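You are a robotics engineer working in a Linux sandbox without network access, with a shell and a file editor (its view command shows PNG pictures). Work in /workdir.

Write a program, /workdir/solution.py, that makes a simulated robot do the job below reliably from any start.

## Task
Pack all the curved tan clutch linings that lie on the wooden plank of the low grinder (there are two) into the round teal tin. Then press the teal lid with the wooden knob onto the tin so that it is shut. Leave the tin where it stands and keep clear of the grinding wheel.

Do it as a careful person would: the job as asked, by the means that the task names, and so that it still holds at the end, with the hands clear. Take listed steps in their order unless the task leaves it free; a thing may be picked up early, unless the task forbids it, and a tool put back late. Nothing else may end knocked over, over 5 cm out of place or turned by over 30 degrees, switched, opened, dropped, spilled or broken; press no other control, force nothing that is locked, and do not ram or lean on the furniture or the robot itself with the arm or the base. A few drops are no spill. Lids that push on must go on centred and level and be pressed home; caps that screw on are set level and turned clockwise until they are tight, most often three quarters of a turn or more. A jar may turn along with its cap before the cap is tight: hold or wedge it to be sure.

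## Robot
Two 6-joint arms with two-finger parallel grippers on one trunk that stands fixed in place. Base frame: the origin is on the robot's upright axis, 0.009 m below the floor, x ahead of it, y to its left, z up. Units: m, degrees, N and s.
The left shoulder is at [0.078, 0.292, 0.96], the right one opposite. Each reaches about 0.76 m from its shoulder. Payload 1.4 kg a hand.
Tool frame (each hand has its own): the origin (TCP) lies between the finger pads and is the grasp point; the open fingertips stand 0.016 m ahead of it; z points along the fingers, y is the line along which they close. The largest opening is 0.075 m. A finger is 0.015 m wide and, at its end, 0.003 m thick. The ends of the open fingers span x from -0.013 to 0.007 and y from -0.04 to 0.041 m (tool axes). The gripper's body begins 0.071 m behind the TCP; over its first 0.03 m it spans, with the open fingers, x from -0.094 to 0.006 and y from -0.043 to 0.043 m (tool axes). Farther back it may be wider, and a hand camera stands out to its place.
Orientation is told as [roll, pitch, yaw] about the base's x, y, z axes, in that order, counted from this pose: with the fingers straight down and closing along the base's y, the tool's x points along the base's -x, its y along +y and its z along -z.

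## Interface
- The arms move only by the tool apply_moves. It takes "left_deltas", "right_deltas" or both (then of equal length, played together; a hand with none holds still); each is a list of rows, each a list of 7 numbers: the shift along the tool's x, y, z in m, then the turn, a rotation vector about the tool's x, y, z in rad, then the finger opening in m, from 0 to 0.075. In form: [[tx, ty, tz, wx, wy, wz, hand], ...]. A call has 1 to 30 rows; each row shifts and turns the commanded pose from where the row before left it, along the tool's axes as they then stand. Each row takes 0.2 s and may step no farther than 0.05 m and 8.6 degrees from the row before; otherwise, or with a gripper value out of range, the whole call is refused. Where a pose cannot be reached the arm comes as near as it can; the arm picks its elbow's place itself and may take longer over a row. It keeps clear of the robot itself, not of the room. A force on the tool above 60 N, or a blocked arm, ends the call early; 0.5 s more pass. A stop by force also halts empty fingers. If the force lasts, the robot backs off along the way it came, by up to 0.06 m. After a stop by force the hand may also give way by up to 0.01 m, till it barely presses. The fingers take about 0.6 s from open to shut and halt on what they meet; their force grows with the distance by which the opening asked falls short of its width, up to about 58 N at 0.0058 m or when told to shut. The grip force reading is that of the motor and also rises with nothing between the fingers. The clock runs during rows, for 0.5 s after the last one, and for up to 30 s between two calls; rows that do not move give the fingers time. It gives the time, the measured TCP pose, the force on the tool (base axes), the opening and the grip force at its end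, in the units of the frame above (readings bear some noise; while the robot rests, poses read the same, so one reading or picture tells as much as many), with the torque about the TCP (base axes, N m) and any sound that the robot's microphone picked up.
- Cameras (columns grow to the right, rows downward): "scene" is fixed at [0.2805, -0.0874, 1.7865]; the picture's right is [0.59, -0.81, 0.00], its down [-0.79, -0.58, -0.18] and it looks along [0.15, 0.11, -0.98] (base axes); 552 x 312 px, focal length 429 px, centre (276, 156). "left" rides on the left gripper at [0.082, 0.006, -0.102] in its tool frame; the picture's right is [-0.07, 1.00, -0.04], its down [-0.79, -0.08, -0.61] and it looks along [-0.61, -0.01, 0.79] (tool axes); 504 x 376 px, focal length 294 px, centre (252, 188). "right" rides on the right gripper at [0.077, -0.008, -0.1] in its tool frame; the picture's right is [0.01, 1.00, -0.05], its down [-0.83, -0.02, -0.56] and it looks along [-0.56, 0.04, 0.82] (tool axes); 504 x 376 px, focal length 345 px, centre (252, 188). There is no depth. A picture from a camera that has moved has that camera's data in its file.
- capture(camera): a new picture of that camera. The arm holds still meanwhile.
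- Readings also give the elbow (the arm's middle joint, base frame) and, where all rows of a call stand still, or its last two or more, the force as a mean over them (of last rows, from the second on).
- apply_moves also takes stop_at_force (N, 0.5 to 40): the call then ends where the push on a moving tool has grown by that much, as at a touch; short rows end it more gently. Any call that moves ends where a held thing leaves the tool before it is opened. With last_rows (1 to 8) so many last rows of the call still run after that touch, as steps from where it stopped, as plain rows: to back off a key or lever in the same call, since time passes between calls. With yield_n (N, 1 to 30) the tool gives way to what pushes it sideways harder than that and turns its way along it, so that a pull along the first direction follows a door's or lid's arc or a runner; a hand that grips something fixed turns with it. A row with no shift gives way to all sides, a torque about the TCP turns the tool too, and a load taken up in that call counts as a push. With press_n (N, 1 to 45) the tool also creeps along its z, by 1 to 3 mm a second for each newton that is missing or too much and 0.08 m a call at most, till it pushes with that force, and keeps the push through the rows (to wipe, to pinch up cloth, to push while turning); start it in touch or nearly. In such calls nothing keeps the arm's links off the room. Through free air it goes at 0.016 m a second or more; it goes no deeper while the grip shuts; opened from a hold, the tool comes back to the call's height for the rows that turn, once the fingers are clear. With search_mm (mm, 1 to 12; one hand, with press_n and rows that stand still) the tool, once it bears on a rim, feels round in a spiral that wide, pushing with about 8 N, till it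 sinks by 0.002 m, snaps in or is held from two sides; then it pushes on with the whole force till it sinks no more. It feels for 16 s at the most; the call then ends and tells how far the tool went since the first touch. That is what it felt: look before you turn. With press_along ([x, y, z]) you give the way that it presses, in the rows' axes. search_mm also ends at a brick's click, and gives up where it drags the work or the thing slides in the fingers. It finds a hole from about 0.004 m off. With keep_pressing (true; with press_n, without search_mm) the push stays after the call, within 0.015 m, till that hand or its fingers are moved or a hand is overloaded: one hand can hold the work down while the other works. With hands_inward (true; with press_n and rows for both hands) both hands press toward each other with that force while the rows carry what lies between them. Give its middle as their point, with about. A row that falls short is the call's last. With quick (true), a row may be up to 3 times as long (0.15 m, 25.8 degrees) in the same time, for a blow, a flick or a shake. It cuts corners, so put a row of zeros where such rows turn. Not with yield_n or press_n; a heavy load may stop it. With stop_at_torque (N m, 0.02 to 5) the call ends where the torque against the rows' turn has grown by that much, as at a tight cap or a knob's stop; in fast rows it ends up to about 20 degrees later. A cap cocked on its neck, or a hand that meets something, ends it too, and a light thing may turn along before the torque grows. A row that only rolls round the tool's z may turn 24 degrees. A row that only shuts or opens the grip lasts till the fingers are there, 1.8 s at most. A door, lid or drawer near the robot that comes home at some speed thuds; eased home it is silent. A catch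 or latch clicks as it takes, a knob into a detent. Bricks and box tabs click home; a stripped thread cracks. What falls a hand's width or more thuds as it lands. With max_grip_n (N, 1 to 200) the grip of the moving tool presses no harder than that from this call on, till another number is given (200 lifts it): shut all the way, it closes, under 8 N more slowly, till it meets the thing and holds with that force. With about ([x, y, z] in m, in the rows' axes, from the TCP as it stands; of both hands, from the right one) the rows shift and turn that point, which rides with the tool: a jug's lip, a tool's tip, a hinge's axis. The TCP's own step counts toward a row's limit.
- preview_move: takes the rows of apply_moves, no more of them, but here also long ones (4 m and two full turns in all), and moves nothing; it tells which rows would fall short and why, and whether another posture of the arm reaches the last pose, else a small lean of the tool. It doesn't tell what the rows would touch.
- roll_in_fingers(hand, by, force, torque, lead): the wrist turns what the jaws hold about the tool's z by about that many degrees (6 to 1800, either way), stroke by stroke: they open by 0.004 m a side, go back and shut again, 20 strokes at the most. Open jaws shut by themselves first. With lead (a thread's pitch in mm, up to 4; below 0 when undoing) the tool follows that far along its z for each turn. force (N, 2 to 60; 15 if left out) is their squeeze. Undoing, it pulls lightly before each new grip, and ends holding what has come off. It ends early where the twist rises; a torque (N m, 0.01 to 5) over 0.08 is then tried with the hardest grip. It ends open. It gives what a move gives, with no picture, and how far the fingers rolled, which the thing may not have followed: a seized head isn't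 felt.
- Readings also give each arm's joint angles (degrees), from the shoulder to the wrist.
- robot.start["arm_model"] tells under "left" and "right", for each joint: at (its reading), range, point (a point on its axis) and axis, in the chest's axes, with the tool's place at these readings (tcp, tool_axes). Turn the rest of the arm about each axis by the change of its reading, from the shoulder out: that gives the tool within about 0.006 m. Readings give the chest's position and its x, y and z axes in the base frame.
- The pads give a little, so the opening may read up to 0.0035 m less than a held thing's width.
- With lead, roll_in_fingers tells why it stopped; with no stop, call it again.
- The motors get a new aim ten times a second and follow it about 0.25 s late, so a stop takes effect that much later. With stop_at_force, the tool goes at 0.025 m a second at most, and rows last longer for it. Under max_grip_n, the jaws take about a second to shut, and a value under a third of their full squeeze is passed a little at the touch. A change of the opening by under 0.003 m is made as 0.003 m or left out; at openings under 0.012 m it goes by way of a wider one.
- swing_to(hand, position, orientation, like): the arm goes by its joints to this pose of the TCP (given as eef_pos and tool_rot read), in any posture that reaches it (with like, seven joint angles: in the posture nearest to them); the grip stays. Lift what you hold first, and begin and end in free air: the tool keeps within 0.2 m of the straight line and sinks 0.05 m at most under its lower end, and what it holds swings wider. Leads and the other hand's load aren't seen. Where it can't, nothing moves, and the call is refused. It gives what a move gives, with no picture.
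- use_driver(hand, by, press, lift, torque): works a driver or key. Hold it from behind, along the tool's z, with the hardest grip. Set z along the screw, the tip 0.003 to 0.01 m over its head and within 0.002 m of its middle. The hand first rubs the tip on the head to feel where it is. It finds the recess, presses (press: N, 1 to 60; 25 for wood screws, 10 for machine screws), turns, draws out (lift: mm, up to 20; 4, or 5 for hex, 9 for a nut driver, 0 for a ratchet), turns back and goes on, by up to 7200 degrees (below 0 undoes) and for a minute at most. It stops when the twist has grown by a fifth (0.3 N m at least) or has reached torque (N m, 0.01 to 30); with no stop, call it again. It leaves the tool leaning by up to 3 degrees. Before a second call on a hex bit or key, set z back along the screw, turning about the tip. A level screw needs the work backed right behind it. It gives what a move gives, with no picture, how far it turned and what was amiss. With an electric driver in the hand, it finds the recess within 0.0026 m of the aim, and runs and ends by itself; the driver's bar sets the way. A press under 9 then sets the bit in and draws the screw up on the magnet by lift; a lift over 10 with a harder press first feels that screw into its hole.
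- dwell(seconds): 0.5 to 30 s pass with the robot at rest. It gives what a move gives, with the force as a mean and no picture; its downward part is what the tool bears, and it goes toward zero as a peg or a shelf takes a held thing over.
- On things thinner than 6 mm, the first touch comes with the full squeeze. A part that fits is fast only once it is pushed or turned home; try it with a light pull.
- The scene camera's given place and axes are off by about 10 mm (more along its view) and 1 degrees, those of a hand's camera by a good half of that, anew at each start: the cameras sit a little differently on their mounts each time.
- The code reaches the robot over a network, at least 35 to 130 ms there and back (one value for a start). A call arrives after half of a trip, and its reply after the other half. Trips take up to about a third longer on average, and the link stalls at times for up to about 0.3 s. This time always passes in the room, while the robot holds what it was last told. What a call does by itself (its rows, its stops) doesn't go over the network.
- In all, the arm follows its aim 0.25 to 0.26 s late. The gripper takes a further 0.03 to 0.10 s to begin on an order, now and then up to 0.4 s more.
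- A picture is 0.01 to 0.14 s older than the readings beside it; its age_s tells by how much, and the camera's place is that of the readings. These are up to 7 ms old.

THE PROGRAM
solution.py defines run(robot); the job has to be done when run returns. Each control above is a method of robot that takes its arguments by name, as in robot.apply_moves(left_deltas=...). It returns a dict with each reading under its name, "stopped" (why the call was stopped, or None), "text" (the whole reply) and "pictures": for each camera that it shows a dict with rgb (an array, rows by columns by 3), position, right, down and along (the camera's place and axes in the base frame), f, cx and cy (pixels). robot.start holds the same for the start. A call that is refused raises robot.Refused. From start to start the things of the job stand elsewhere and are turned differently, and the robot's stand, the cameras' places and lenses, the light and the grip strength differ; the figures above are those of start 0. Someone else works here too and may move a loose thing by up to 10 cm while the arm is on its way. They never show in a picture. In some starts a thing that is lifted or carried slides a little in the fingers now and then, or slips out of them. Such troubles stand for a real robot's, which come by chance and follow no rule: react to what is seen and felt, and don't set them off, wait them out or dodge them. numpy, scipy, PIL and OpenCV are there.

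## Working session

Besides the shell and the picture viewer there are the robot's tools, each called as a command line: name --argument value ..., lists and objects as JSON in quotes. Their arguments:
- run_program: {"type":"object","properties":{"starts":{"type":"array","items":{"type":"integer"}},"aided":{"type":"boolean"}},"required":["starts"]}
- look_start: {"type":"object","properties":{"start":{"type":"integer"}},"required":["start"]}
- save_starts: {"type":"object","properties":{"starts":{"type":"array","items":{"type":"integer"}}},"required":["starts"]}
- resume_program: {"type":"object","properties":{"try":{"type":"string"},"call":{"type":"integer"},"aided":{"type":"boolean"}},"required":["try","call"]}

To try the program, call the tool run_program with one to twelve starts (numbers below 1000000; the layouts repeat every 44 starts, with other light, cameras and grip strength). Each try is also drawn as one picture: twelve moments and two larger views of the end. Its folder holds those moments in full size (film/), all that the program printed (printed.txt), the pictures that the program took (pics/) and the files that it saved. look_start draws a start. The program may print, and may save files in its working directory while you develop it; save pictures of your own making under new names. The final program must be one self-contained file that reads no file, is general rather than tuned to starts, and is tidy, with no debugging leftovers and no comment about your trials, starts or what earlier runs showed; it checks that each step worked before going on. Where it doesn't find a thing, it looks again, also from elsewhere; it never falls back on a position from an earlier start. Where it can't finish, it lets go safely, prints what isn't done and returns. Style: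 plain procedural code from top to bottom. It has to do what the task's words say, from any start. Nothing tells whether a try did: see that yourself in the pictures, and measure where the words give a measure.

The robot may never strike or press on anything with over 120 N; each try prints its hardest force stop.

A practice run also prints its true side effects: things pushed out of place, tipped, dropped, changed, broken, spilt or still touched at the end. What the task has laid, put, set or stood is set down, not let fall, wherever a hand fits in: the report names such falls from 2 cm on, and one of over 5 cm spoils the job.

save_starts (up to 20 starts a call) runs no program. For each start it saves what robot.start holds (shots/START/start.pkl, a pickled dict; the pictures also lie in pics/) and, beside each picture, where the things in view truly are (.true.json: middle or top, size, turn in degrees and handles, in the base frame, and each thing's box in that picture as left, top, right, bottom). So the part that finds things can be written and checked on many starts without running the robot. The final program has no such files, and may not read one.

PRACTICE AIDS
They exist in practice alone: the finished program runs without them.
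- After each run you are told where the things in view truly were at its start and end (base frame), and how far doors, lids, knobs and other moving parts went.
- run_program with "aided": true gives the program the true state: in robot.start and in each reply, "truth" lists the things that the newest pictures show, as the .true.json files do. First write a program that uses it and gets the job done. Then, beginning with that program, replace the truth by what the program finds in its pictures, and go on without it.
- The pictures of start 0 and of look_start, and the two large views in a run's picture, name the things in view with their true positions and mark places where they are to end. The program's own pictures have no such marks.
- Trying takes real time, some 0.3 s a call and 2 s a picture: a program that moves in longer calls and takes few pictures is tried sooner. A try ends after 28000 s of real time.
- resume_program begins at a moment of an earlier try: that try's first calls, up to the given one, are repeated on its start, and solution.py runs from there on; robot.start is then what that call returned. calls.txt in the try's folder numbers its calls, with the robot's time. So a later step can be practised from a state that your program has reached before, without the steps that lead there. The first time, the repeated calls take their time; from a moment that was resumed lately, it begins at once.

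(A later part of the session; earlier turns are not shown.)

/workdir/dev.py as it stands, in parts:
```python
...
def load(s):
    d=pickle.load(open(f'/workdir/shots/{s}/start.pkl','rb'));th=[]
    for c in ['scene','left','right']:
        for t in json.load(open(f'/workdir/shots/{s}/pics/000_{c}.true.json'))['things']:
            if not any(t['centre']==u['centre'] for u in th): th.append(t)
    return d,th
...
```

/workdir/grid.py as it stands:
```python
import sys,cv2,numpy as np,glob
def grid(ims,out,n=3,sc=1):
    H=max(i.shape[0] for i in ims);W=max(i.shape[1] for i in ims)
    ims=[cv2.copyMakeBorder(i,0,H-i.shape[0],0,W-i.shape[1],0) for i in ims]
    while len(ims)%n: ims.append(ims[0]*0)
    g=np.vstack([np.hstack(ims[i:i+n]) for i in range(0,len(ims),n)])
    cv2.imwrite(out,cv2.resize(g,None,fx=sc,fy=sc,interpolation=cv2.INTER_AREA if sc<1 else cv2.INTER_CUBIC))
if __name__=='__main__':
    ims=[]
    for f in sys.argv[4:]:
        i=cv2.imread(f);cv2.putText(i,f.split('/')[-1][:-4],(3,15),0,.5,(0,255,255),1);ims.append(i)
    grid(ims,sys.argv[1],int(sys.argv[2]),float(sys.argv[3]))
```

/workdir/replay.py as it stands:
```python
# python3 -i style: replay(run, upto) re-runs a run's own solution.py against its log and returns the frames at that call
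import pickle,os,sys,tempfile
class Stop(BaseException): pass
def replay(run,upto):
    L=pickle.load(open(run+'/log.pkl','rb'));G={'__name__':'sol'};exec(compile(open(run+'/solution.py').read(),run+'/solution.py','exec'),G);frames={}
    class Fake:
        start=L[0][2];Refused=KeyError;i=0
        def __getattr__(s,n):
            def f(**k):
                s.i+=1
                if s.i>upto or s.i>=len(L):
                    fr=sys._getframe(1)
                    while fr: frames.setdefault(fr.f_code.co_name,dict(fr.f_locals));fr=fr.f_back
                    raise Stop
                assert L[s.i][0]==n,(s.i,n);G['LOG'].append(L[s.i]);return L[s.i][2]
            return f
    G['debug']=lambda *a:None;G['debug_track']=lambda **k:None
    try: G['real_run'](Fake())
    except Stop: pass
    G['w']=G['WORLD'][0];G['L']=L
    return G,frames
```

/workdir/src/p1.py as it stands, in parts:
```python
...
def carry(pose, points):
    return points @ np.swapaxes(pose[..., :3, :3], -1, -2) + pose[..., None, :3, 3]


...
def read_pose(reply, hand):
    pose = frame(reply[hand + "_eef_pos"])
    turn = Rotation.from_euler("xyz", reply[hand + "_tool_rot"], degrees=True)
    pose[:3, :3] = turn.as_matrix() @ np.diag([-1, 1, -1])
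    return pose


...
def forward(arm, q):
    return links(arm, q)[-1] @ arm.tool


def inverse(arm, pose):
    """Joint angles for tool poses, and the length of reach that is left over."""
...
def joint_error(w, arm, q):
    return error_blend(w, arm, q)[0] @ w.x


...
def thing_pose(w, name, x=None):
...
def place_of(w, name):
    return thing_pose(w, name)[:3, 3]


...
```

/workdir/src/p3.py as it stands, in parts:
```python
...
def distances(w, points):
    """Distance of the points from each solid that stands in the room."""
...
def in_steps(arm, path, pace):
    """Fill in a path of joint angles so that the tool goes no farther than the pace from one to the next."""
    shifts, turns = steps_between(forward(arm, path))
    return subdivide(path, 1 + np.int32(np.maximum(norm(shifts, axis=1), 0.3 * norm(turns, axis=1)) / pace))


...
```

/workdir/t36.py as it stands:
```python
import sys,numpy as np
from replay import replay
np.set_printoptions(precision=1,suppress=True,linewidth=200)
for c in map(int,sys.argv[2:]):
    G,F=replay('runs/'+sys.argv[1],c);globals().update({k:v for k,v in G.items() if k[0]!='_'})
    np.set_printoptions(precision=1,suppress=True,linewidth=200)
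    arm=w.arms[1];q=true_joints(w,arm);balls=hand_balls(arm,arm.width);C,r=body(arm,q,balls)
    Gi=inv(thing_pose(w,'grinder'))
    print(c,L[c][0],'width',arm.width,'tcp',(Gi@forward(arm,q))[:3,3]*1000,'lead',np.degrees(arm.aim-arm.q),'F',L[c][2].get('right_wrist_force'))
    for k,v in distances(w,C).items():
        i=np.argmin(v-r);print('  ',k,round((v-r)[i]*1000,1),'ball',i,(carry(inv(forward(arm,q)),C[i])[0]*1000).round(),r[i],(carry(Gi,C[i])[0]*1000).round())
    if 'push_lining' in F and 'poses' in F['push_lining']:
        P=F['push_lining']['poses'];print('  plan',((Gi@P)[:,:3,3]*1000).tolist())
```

run_program --starts '[4400,4445,4490,4535,4580,4625,4670,4715,4760,4895,4940,4985]'

```text
start 4400: the program ran to its end; ended at 199 s after 108 calls; force stops 0; side effects: none; picture: runs/032_start4400/film.png
truly, at the start (base frame, m): clutch lining middle [0.567, -0.068, 0.565], turned 173.0 degrees; packing tin middle [0.525, 0.007, 0.584], turned -90.0 degrees; clutch lining middle [0.464, -0.039, 0.565], turned -73.0 degrees; low grinder wheel middle [0.682, -0.268, 0.684], turned to -0.0 degrees (shut 0.0, open 360.0); lid middle [0.634, 0.048, 0.581], turned -90.0 degrees
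truly, at the end (base frame, m): packing tin middle [0.525, 0.007, 0.584], turned -91.0 degrees; low grinder wheel middle [0.682, -0.268, 0.684], turned to -0.0 degrees (shut 0.0, open 360.0); fan rotor middle [0.181, -0.473, 0.544], turned to 0.0 degrees (shut 0.0, open 360.0); low grinder switch middle [0.638, -0.309, 0.596], turned to -12.0 degrees (shut -12.0, open 12.0); lid middle [0.525, 0.007, 0.617], turned -90.0 degrees
truly, parts that move: low grinder wheel turns from 0 (shut) to 360 (open) degrees: -0 at the start, -0 to -0 on the way, -0 at the end; fan rotor turns from 0 (shut) to 360 (open) degrees: 0 at the start, 0 to 0 on the way, 0 at the end; low grinder switch turns from -12 (shut) to 12 (open) degrees: -12 at the start, -12 to -12 on the way, -12 at the end
Both linings are in the tin and its lid is pressed home.

start 4445: the program ran to its end; ended at 176 s after 93 calls; force stops 0; side effects: none; picture: runs/032_start4445/film.png
truly, at the start (base frame, m): clutch lining middle [0.512, -0.124, 0.565], turned -15.0 degrees; packing tin middle [0.516, -0.014, 0.583], turned -94.0 degrees; clutch lining middle [0.449, -0.065, 0.565], turned -82.0 degrees; low grinder wheel middle [0.653, -0.3, 0.683], turned to -0.0 degrees (shut 0.0, open 360.0); low grinder switch middle [0.607, -0.338, 0.595], turned to -12.0 degrees (shut -12.0, open 12.0); lid middle [0.628, 0.018, 0.58], turned -94.0 degrees
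truly, at the end (base frame, m): packing tin middle [0.515, -0.014, 0.583], turned -94.0 degrees; low grinder wheel middle [0.653, -0.3, 0.683], turned to -0.0 degrees (shut 0.0, open 360.0); low grinder switch middle [0.607, -0.338, 0.595], turned to -12.0 degrees (shut -12.0, open 12.0); lid middle [0.515, -0.014, 0.616], turned -94.0 degrees
truly, parts that move: low grinder wheel turns from 0 (shut) to 360 (open) degrees: -0 at the start, -0 to -0 on the way, -0 at the end; low grinder switch turns from -12 (shut) to 12 (open) degrees: -12 at the start, -12 to -12 on the way, -12 at the end
Both linings are in the tin and its lid is pressed home.

start 4490: the program ran to its end; ended at 169 s after 90 calls; force stops 0; side effects: none; picture: runs/032_start4490/film.png
truly, at the start (base frame, m): clutch lining middle [0.483, -0.01, 0.557], turned -168.0 degrees; packing tin middle [0.473, 0.089, 0.575], turned -87.0 degrees; clutch lining middle [0.412, 0.041, 0.557], turned -73.0 degrees; lid middle [0.581, 0.135, 0.572], turned -87.0 degrees; low grinder wheel middle [0.644, -0.178, 0.675], turned to -0.0 degrees (shut 0.0, open 360.0); low grinder switch middle [0.603, -0.221, 0.587], turned to -12.0 degrees (shut -12.0, open 12.0)
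truly, at the end (base frame, m): packing tin middle [0.474, 0.089, 0.575], turned -87.0 degrees; low grinder wheel middle [0.644, -0.178, 0.675], turned to -0.0 degrees (shut 0.0, open 360.0); lid middle [0.474, 0.089, 0.608], turned -87.0 degrees; low grinder switch middle [0.603, -0.221, 0.587], turned to -12.0 degrees (shut -12.0, open 12.0); fan rotor middle [0.154, -0.408, 0.535], turned to 0.0 degrees (shut 0.0, open 360.0)
truly, parts that move: low grinder wheel turns from 0 (shut) to 360 (open) degrees: -0 at the start, -0 to -0 on the way, -0 at the end; low grinder switch turns from -12 (shut) to 12 (open) degrees: -12 at the start, -12 to -12 on the way, -12 at the end; fan rotor turns from 0 (shut) to 360 (open) degrees: 0 at the start, 0 to 0 on the way, 0 at the end
Both linings are in the tin and its lid is pressed home.

start 4535: the program ran to its end; ended at 161 s after 93 calls; force stops 0; side effects: none; picture: runs/032_start4535/film.png
truly, at the start (base frame, m): clutch lining middle [0.492, -0.089, 0.555], turned 138.0 degrees; packing tin middle [0.481, 0.023, 0.574], turned -91.0 degrees; clutch lining middle [0.422, -0.033, 0.555], turned -59.0 degrees; low grinder wheel middle [0.634, -0.255, 0.674], turned to -0.0 degrees (shut 0.0, open 360.0); low grinder switch middle [0.59, -0.295, 0.586], turned to -12.0 degrees (shut -12.0, open 12.0); lid middle [0.591, 0.062, 0.57], turned -91.0 degrees
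truly, at the end (base frame, m): packing tin middle [0.48, 0.023, 0.574], turned -91.0 degrees; low grinder wheel middle [0.634, -0.255, 0.674], turned to -0.0 degrees (shut 0.0, open 360.0); low grinder switch middle [0.59, -0.295, 0.586], turned to -12.0 degrees (shut -12.0, open 12.0); lid middle [0.48, 0.023, 0.607], turned -92.0 degrees; fan rotor middle [0.13, -0.452, 0.534], turned to 0.0 degrees (shut 0.0, open 360.0)
truly, parts that move: low grinder wheel turns from 0 (shut) to 360 (open) degrees: -0 at the start, -0 to -0 on the way, -0 at the end; low grinder switch turns from -12 (shut) to 12 (open) degrees: -12 at the start, -12 to -12 on the way, -12 at the end; fan rotor turns from 0 (shut) to 360 (open) degrees: 0 at the start, 0 to 0 on the way, 0 at the end
Both linings are in the tin and its lid is pressed home.

start 4580: the program ran to its end; ended at 191 s after 96 calls; force stops 0; side effects: tin/cap on the floor; picture: runs/032_start4580/film.png
truly, at the start (base frame, m): clutch lining middle [0.535, -0.154, 0.554], turned 105.0 degrees; packing tin middle [0.558, -0.04, 0.573], turned -96.0 degrees; clutch lining middle [0.48, -0.071, 0.554], turned -86.0 degrees; low grinder wheel middle [0.685, -0.331, 0.673], turned to -0.0 degrees (shut 0.0, open 360.0); lid middle [0.671, -0.012, 0.57], turned -96.0 degrees
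truly, at the end (base frame, m): clutch lining middle [0.567, -0.033, 0.563], turned -179.0 degrees; packing tin middle [0.558, -0.04, 0.573], turned -96.0 degrees; clutch lining middle [0.562, -0.041, 0.558], turned -140.0 degrees; low grinder wheel middle [0.685, -0.331, 0.673], turned to -0.0 degrees (shut 0.0, open 360.0); low grinder switch middle [0.637, -0.367, 0.585], turned to -12.0 degrees (shut -12.0, open 12.0)
truly, parts that move: low grinder wheel turns from 0 (shut) to 360 (open) degrees: -0 at the start, -0 to -0 on the way, -0 at the end; low grinder switch turns from -12 (shut) to 12 (open) degrees: -12 at the start, -12 to -12 on the way, -12 at the end; fan rotor turns from 0 (shut) to 360 (open) degrees: 0 at the start, 0 to 0 on the way, 0 at the end
Not done: could not find the lid, tin. 2 of 2 linings are packed and the tin is not shut.

start 4625: the program ran to its end; ended at 163 s after 90 calls; force stops 0; side effects: none; picture: runs/032_start4625/film.png
truly, at the start (base frame, m): clutch lining middle [0.551, -0.124, 0.566], turned -23.0 degrees; packing tin middle [0.551, -0.031, 0.584], turned -92.0 degrees; clutch lining middle [0.482, -0.064, 0.566], turned -71.0 degrees; lid middle [0.662, 0.006, 0.581], turned -92.0 degrees; low grinder wheel middle [0.699, -0.311, 0.684], turned to -0.0 degrees (shut 0.0, open 360.0)
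truly, at the end (base frame, m): packing tin middle [0.551, -0.031, 0.584], turned -92.0 degrees; low grinder wheel middle [0.699, -0.311, 0.684], turned to -0.0 degrees (shut 0.0, open 360.0); low grinder switch middle [0.654, -0.351, 0.596], turned to -12.0 degrees (shut -12.0, open 12.0); lid middle [0.551, -0.031, 0.617], turned -93.0 degrees; fan rotor middle [0.192, -0.5, 0.544], turned to 0.0 degrees (shut 0.0, open 360.0)
truly, parts that move: low grinder wheel turns from 0 (shut) to 360 (open) degrees: -0 at the start, -0 to -0 on the way, -0 at the end; fan rotor turns from 0 (shut) to 360 (open) degrees: 0 at the start, 0 to 0 on the way, 0 at the end; low grinder switch turns from -12 (shut) to 12 (open) degrees: -12 at the start, -12 to -12 on the way, -12 at the end
Both linings are in the tin and its lid is pressed home.

start 4670: the program ran to its end; ended at 181 s after 92 calls; force stops 0; side effects: none; picture: runs/032_start4670/film.png
truly, at the start (base frame, m): clutch lining middle [0.571, -0.055, 0.559], turned 28.0 degrees; packing tin middle [0.54, 0.037, 0.577], turned -83.0 degrees; clutch lining middle [0.48, -0.023, 0.559], turned -74.0 degrees; low grinder wheel middle [0.728, -0.219, 0.677], turned to -0.0 degrees (shut 0.0, open 360.0); lid middle [0.645, 0.089, 0.574], turned -83.0 degrees
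truly, at the end (base frame, m): packing tin middle [0.537, 0.038, 0.577], turned -83.0 degrees; fan rotor middle [0.253, -0.479, 0.538], turned to 0.0 degrees (shut 0.0, open 360.0); lid middle [0.537, 0.038, 0.61], turned -84.0 degrees
truly, parts that move: low grinder wheel turns from 0 (shut) to 360 (open) degrees: -0 at the start, -0 to -0 on the way, -0 at the end; fan rotor turns from 0 (shut) to 360 (open) degrees: 0 at the start, 0 to 0 on the way, 0 at the end; low grinder switch turns from -12 (shut) to 12 (open) degrees: -12 at the start, -12 to -12 on the way, -12 at the end
Both linings are in the tin and its lid is pressed home.

start 4715: the program ran to its end; ended at 190 s after 96 calls; force stops 0; side effects: none; picture: runs/032_start4715/film.png
truly, at the start (base frame, m): clutch lining middle [0.504, -0.12, 0.555], turned -151.0 degrees; packing tin middle [0.526, -0.03, 0.573], turned -94.0 degrees; clutch lining middle [0.449, -0.061, 0.555], turned -85.0 degrees; low grinder wheel middle [0.662, -0.317, 0.673], turned to -0.0 degrees (shut 0.0, open 360.0); low grinder switch middle [0.615, -0.354, 0.585], turned to -12.0 degrees (shut -12.0, open 12.0); lid middle [0.639, 0.002, 0.57], turned -94.0 degrees
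truly, at the end (base frame, m): packing tin middle [0.526, -0.03, 0.573], turned -95.0 degrees; low grinder wheel middle [0.662, -0.317, 0.673], turned to -0.0 degrees (shut 0.0, open 360.0); low grinder switch middle [0.615, -0.354, 0.585], turned to -12.0 degrees (shut -12.0, open 12.0); lid middle [0.526, -0.03, 0.606], turned -96.0 degrees; fan rotor middle [0.146, -0.481, 0.533], turned to 0.0 degrees (shut 0.0, open 360.0)
truly, parts that move: low grinder wheel turns from 0 (shut) to 360 (open) degrees: -0 at the start, -0 to -0 on the way, -0 at the end; low grinder switch turns from -12 (shut) to 12 (open) degrees: -12 at the start, -12 to -12 on the way, -12 at the end; fan rotor turns from 0 (shut) to 360 (open) degrees: 0 at the start, 0 to 0 on the way, 0 at the end
Both linings are in the tin and its lid is pressed home.

start 4760: the program ran to its end; ended at 179 s after 96 calls; force stops 0; side effects: none; picture: runs/032_start4760/film.png
truly, at the start (base frame, m): clutch lining middle [0.513, -0.029, 0.552], turned 147.0 degrees; packing tin middle [0.497, 0.064, 0.571], turned -84.0 degrees; clutch lining middle [0.442, 0.008, 0.552], turned -48.0 degrees; lid middle [0.602, 0.116, 0.568], turned -84.0 degrees; fan rotor middle [0.203, -0.448, 0.531], turned to 0.0 degrees (shut 0.0, open 360.0); fan head middle [0.164, -0.508, 0.499], turned to -0.1 degrees (shut 0.0, open -24.0)
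truly, at the end (base frame, m): packing tin middle [0.496, 0.065, 0.571], turned -84.0 degrees; fan rotor middle [0.203, -0.448, 0.531], turned to 0.0 degrees (shut 0.0, open 360.0); lid middle [0.497, 0.066, 0.603], turned -85.0 degrees; low grinder wheel middle [0.681, -0.193, 0.671], turned to -0.0 degrees (shut 0.0, open 360.0); low grinder switch middle [0.642, -0.239, 0.583], turned to -12.0 degrees (shut -12.0, open 12.0)
truly, parts that move: fan rotor turns from 0 (shut) to 360 (open) degrees: 0 at the start, 0 to 0 on the way, 0 at the end; fan head turns from 0 (shut) to -24 (open) degrees: -0.1 at the start, -0.1 to -0.1 on the way, -0.1 at the end; low grinder wheel turns from 0 (shut) to 360 (open) degrees: -0 at the start, -0 to -0 on the way, -0 at the end; low grinder switch turns from -12 (shut) to 12 (open) degrees: -12 at the start, -12 to -12 on the way, -12 at the end
Both linings are in the tin and its lid is pressed home.

start 4895: the program ran to its end; ended at 173 s after 101 calls; force stops 0; side effects: none; picture: runs/032_start4895/film.png
truly, at the start (base frame, m): clutch lining middle [0.513, -0.111, 0.559], turned -60.0 degrees; packing tin middle [0.516, -0.001, 0.577], turned -95.0 degrees; clutch lining middle [0.443, -0.03, 0.559], turned -94.0 degrees; low grinder wheel middle [0.645, -0.29, 0.678], turned to -0.0 degrees (shut 0.0, open 360.0); lid middle [0.63, 0.029, 0.574], turned -95.0 degrees; fan rotor middle [0.126, -0.444, 0.538], turned to 0.0 degrees (shut 0.0, open 360.0)
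truly, at the end (base frame, m): packing tin middle [0.517, 0.001, 0.577], turned -96.0 degrees; low grinder wheel middle [0.645, -0.29, 0.678], turned to -0.0 degrees (shut 0.0, open 360.0); low grinder switch middle [0.598, -0.327, 0.59], turned to -12.0 degrees (shut -12.0, open 12.0); lid middle [0.517, 0.001, 0.61], turned -95.0 degrees; fan rotor middle [0.126, -0.444, 0.538], turned to 0.0 degrees (shut 0.0, open 360.0)
truly, parts that move: low grinder wheel turns from 0 (shut) to 360 (open) degrees: -0 at the start, -0 to -0 on the way, -0 at the end; fan rotor turns from 0 (shut) to 360 (open) degrees: 0 at the start, 0 to 0 on the way, 0 at the end; low grinder switch turns from -12 (shut) to 12 (open) degrees: -12 at the start, -12 to -12 on the way, -12 at the end
Both linings are in the tin and its lid is pressed home.

start 4940: the program ran to its end; ended at 179 s after 72 calls; force stops 0; side effects: plank lining on the floor; picture: runs/032_start4940/film.png
truly, at the start (base frame, m): clutch lining middle [0.528, -0.103, 0.561], turned -31.0 degrees; packing tin middle [0.512, 0.006, 0.579], turned -89.0 degrees; clutch lining middle [0.444, -0.037, 0.561], turned -74.0 degrees; low grinder wheel middle [0.672, -0.267, 0.679], turned to -0.0 degrees (shut 0.0, open 360.0); low grinder switch middle [0.629, -0.309, 0.592], turned to -12.0 degrees (shut -12.0, open 12.0); lid middle [0.621, 0.048, 0.576], turned -89.0 degrees
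truly, at the end (base frame, m): clutch lining middle [0.511, 0.011, 0.565], turned 28.0 degrees; packing tin middle [0.512, 0.006, 0.579], turned -89.0 degrees; clutch lining middle [0.253, -0.201, 0.011], turned 138.0 degrees; low grinder wheel middle [0.672, -0.267, 0.679], turned to -0.0 degrees (shut 0.0, open 360.0); low grinder switch middle [0.629, -0.309, 0.592], turned to -12.0 degrees (shut -12.0, open 12.0); fan rotor middle [0.174, -0.478, 0.54], turned to 0.0 degrees (shut 0.0, open 360.0)
truly, parts that move: low grinder wheel turns from 0 (shut) to 360 (open) degrees: -0 at the start, -0 to -0 on the way, -0 at the end; low grinder switch turns from -12 (shut) to 12 (open) degrees: -12 at the start, -12 to -12 on the way, -12 at the end; fan rotor turns from 0 (shut) to 360 (open) degrees: 0 at the start, 0 to 0 on the way, 0 at the end
Not done: a lining was not found. 1 of 2 linings are packed and the tin is not shut.

start 4985: the program ran to its end; ended at 173 s after 89 calls; force stops 0; side effects: none; picture: runs/032_start4985/film.png
truly, at the start (base frame, m): clutch lining middle [0.492, -0.033, 0.563], turned -139.0 degrees; packing tin middle [0.466, 0.057, 0.581], turned -90.0 degrees; clutch lining middle [0.405, 0.011, 0.563], turned -71.0 degrees; low grinder wheel middle [0.622, -0.219, 0.681], turned to -0.0 degrees (shut 0.0, open 360.0); low grinder switch middle [0.578, -0.26, 0.593], turned to -12.0 degrees (shut -12.0, open 12.0); lid middle [0.576, 0.097, 0.578], turned -90.0 degrees
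truly, at the end (base frame, m): packing tin middle [0.466, 0.056, 0.581], turned -90.0 degrees; low grinder wheel middle [0.622, -0.219, 0.681], turned to -0.0 degrees (shut 0.0, open 360.0); low grinder switch middle [0.578, -0.26, 0.593], turned to -12.0 degrees (shut -12.0, open 12.0); lid middle [0.466, 0.056, 0.614], turned -90.0 degrees; fan rotor middle [0.12, -0.421, 0.541], turned to 0.0 degrees (shut 0.0, open 360.0)
truly, parts that move: low grinder wheel turns from 0 (shut) to 360 (open) degrees: -0 at the start, -0 to -0 on the way, -0 at the end; low grinder switch turns from -12 (shut) to 12 (open) degrees: -12 at the start, -12 to -12 on the way, -12 at the end; fan rotor turns from 0 (shut) to 360 (open) degrees: 0 at the start, 0 to 0 on the way, 0 at the end
Both linings are in the tin and its lid is pressed home.
```

```bash
cd /workdir && grep -B14 -A4 "STOPPED\|thud" runs/032_start4580/dbg.txt | cut -c1-170 | head -40; echo; grep -B10 -A4 "STOPPED\|thud" runs/032_start4940/dbg.txt | cut -c1-170 | head -30; grep -h "STOPPED\|thud\|BLOCKED\|WHEEL\|second search found [tl]" runs/032_*/dbg.txt -H | cut -c10-120; grep -h CLING runs/032*/dbg.txt | awk '{print $NF}' | sort | tail -3
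```

```text
[55 t=99]   fit [113.3  31.2 -49.8] tilt [0. 0.]
[55 t=99] hold left [-0.4468  1.0974 -0.0222  0.0082 -0.1174] -0.03
[55 t=99] route 1 1 enough 2.0 got 3.1 ends 4.7 9.8
[56 t=106] route 1 2 enough 2.0 got 3.1 ends 9.7 2.4
[58 t=112] look left ['lid'] hand shift [-1.3 -0.  -1.2] lid:0.57/49/0.69
[58 t=112]   glide [ -0.5  -1.  -30.5] 0.7
[59 t=113]   glide [-1.1  0.1 -1.4] 0.2
[60 t=113] look left ['lid', 'tin'] hand shift [0.4 0.1 0.5] tin:0.71/21/0.34 lid:0.53/48/0.37
[60 t=113]   glide [-1.5  0.4 -2. ] 0.5
[61 t=114]   glide [-0.   1.  -0.4] 0.4
[62 t=116] knob width 0.0204
[62 t=116]   glide [ 0.  0. 20.] 0.0
[63 t=117]   glide [1.4 1.  2.1] 0.3
[63 t=117] route 3 1 enough 2.0 got 2.6 ends 2.3 2.6
[64 t=121] HEARD thud, thud
[64 t=121] STOPPED stopped in row 12 (left hand): the held thing left the tool; the commanded pose is now the measured one []
[66 t=123]   glide [ 0.  0. 30.] 0.0
[67 t=124]   glide [0.1 0.1 2.5] 0.0
[67 t=124] route 1 1 enough 2.0 got 9.2 ends 9.2 9.8
[69 t=130] route 1 1 enough 2.0 got 4.1 ends 9.8 4.1

[16 t=36] look right ['tin'] hand shift [-4.8  0.2 -2. ] tin:1.00/28/0.22
[16 t=36] close look 0.53 of 0.62 off 0.5
[16 t=36] route 1 4 enough 2.0 got 2.9 ends 2.9 1.4
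[18 t=38] look right ['tin'] hand shift [-0.5 -2.1  1.3] tin:0.81/42/0.42
[18 t=38] close look 0.47 of 0.58 off 0.8
[18 t=38]   glide [ -0.6   0.2 -11.5] 0.3
[19 t=40]   glide [-3.  -0.2 -0.7] 0.6
[20 t=40]   glide [0.6 0.4 0.2] 0.3
[21 t=40] peek
[21 t=40] look right ['tin'] hand shift [-1.4  0.2  0.4] tin:0.84/28/0.63
[22 t=44] HEARD thud
[22 t=44] width 0.0
[23 t=45] route 6 1 enough 2.0 got 3.0 ends 1.1 6.2
[26 t=50] look right ['grinder', 'lid', 'tin'] hand shift [-0.8 -0.2  0.9] grinder:0.33/40/0.18 tin:0.67/64/0.18 lid:0.64/21/0.22 rim:1.00/40/0.39
[26 t=50] route 1 1 enough 2.0 got 3.8 ends 4.8 3.8
start4580/dbg.txt:[64 t=121] HEARD thud, thud
start4580/dbg.txt:[64 t=121] STOPPED stopped in row 12 (left hand): the held thing left the tool; the commanded
start4940/dbg.txt:[22 t=44] HEARD thud
0.38
0.40
0.42
```

```bash
cd /workdir && grep "pinch" runs/032_start4940/dbg.txt | head -1; ls runs/032_start4580/film runs/032_start4580 | grep "v05\|v06\|v07\|png" | tr '\n' ' '; python3 t36.py 032_start4940 20 22 | cut -c1-150; python3 grid.py /tmp/g.png 3 1 runs/032_start4940/v0{14,18,21}_right.jpg runs/032_start4580/v0{58,60}_left.jpg $(ls runs/032_start4580/v07* | head -1)
```

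```text
[14 t=24] pinch [-0.1379 -0.0716  2.8711] right 0.046 [-0.3138  0.6758 -0.092  -0.0043  0.0013] 1.13
film.png v052_right.jpg v055_right.jpg v058_left.jpg v060_left.jpg v071_right.jpg v074_left.jpg v076_left.jpg v079_right.jpg 00_0s.png 01_11s.png 02_37s.png 03_50s.png 04_66s.png 05_80s.png 06_98s.png 07_112s.png 08_129s.png 09_149s.png 10_178s.png 11_191s.png 20 apply_moves width 0.0459 tcp [-129.6  -78.3   20.3] lead [ 0.2  0.5  0.3  0.2 -0.2  0.4] F [0.3, 0.7, 0.0]
   grinder 20.4 ball 7 [ -83.  -58. -166.] 0.04 [-73. -65. 206.]
   plank 4.3 ball 16 [ 5. 24. 15.] 0.001 [-147.  -94.    3.]
   lid 122.2 ball 17 [-12. -26.  10.] 0.001 [-128.  -48.   23.]
   tin 8.9 ball 53 [-28. -30. -12.] 0.001 [-127.  -48.   50.]
   lining 8.1 ball 31 [  5. -24.   4.] 0.001 [-115.  -59.   16.]
22 apply_moves width 0.0 tcp [-130.   -81.    18.6] lead [ 0.2  0.3  0.3 -0.1 -0.   0.4] F [0.6, 0.6, 1.9]
   grinder 20.2 ball 7 [ -83.  -58. -166.] 0.04 [-73. -66. 204.]
   plank 2.6 ball 12 [ 5.  2. 15.] 0.001 [-135.  -79.    4.]
   lid 145.0 ball 25 [-16.  -4.   4.] 0.001 [-141.  -70.   26.]
   tin 28.0 ball 63 [-33.  -9. -18.] 0.001 [-139.  -68.   54.]
   lining -8.9 ball 11 [ 5. -2. 15.] 0.001 [-133.  -75.    4.]
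```

View /tmp/g.png

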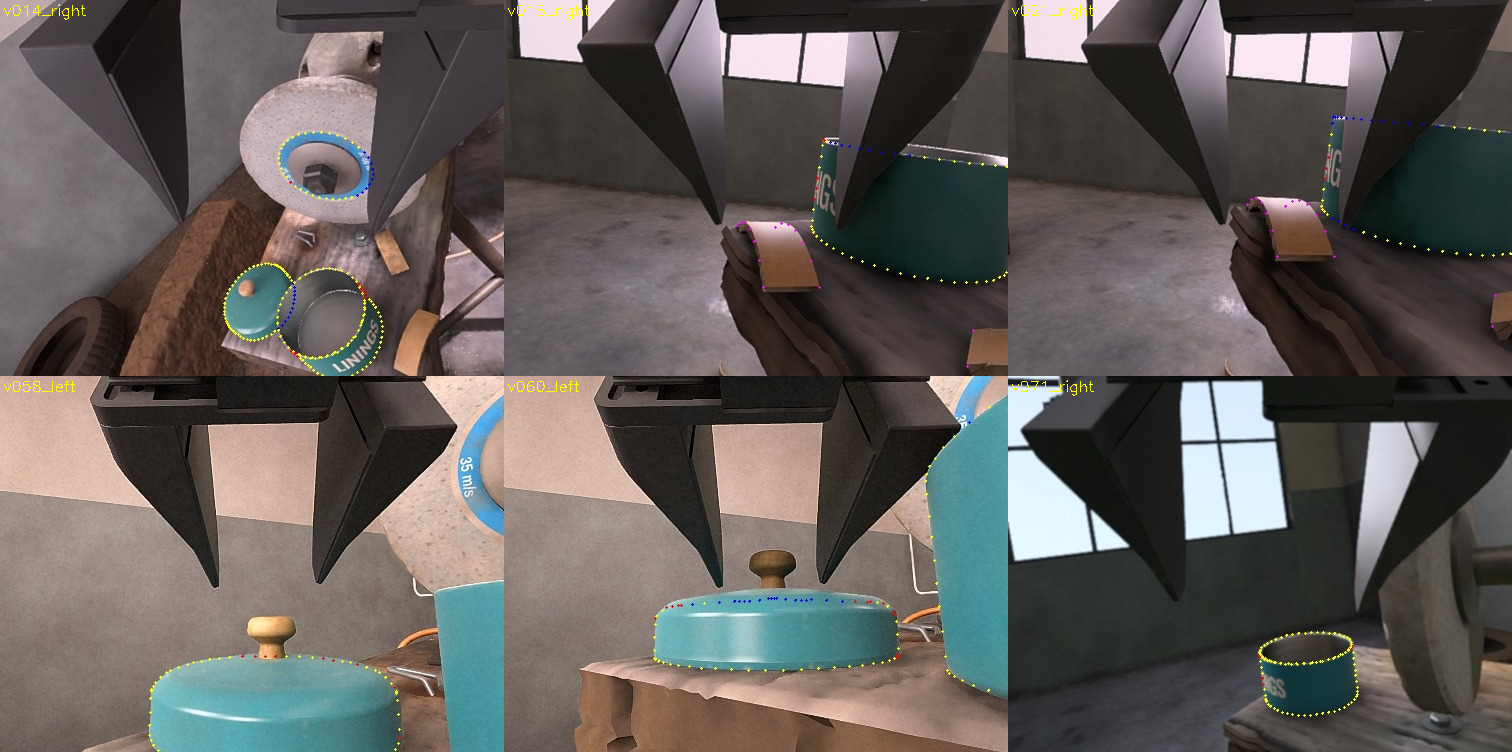

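```bash
cd /workdir && cat > t40.py <<'E'
import sys,numpy as np
from replay import replay
c=int(sys.argv[2]);G,F=replay('runs/'+sys.argv[1],c-1);globals().update({k:v for k,v in G.items() if k[0]!='_'})
np.set_printoptions(precision=0,suppress=True,linewidth=200)
arm=F['send']['arm'];Gi=inv(thing_pose(w,'grinder'));f=F['follow']
P=forward(arm,in_steps(arm,f['path'],f['paces']));print('tin',carry(Gi,place_of(w,'tin'))*1000)
for i,p in enumerate(P):
    B=carry(p,arm.load[:,:3]);print(i,carry(Gi,B).mean(0)*1000,'zspan',np.ptp(B[:,2]).round(3),{k:int((v-arm.load[:,3]).min()*1000) for k,v in distances(w,B).items()})
r=L[c][2];p=forward(arm,inverse(arm,read_pose(r,arm.hand))[0]+joint_error(w,arm,arm.q));print('stopped at',carry(Gi@p,arm.load[:,:3]).mean(0)*1000);print([l for l in r['text'].splitlines() if not l.startswith(('right','chest'))])
E
OMP_NUM_THREADS=1 python3 t40.py 032_start4580 64
```

```text
tin [[-140.    3.    0.]]
0 [-121.  117.   22.] zspan 0.0 {'grinder': 73, 'plank': 17, 'tin': 17}
1 [-121.  117.   22.] zspan 0.0 {'grinder': 73, 'plank': 17, 'tin': 17}
2 [-122.  124.   25.] zspan 0.0 {'grinder': 75, 'plank': 21, 'tin': 23}
3 [-123.  130.   27.] zspan 0.0 {'grinder': 78, 'plank': 22, 'tin': 29}
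4 [-116.  141.   48.] zspan 0.005 {'grinder': 70, 'plank': 41, 'tin': 40}
5 [-110.  150.   70.] zspan 0.011 {'grinder': 64, 'plank': 60, 'tin': 53}
6 [-106.  158.   93.] zspan 0.017 {'grinder': 60, 'plank': 80, 'tin': 69}
7 [-102.  166.  116.] zspan 0.022 {'grinder': 60, 'plank': 100, 'tin': 88}
8 [-99. 173. 140.] zspan 0.028 {'grinder': 62, 'plank': 122, 'tin': 108}
9 [-98. 178. 164.] zspan 0.033 {'grinder': 68, 'plank': 143, 'tin': 128}
10 [-98. 162. 153.] zspan 0.031 {'grinder': 56, 'plank': 133, 'tin': 109}
11 [-99. 145. 142.] zspan 0.029 {'grinder': 47, 'plank': 123, 'tin': 91}
12 [-102.  127.  132.] zspan 0.026 {'grinder': 42, 'plank': 114, 'tin': 74}
13 [-105.  110.  122.] zspan 0.024 {'grinder': 42, 'plank': 106, 'tin': 59}
14 [-109.   92.  113.] zspan 0.022 {'grinder': 45, 'plank': 98, 'tin': 48}
15 [-115.   74.  104.] zspan 0.019 {'grinder': 44, 'plank': 90, 'tin': 40}
16 [-121.   55.   96.] zspan 0.017 {'grinder': 40, 'plank': 84, 'tin': 33}
17 [-128.   37.   89.] zspan 0.014 {'grinder': 41, 'plank': 78, 'tin': 28}
18 [-137.   18.   83.] zspan 0.012 {'grinder': 47, 'plank': 72, 'tin': 22}
19 [-146.    0.   77.] zspan 0.009 {'grinder': 57, 'plank': 68, 'tin': 18}
stopped at [-97. 161. 155.]
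['t: 120.6', 'left_eef_pos: [0.699, -0.0157, 0.7414]', 'left_tool_rot: [0.9, -84.2, -23.1]', 'left_wrist_force: [-0.9, 1.0, 0.1]', 'left_ft_torque: [-0.01, 0.04, -0.02]', 'left_width: 0.0', 'left_finger_force: 33.8', 'left_joint angles: [27.5, 87.9, 0.0, 55.2, -47.3, 95.3, 0.5]', 'left_elbow: [0.3119, 0.169, 0.97]', "left joints allow a turn about the tool's z of: [110.0, -110.0]", 'heard: thud, thud', 'stopped in row 12 (left hand): the held thing left the tool; the commanded pose is now the measured one']
```

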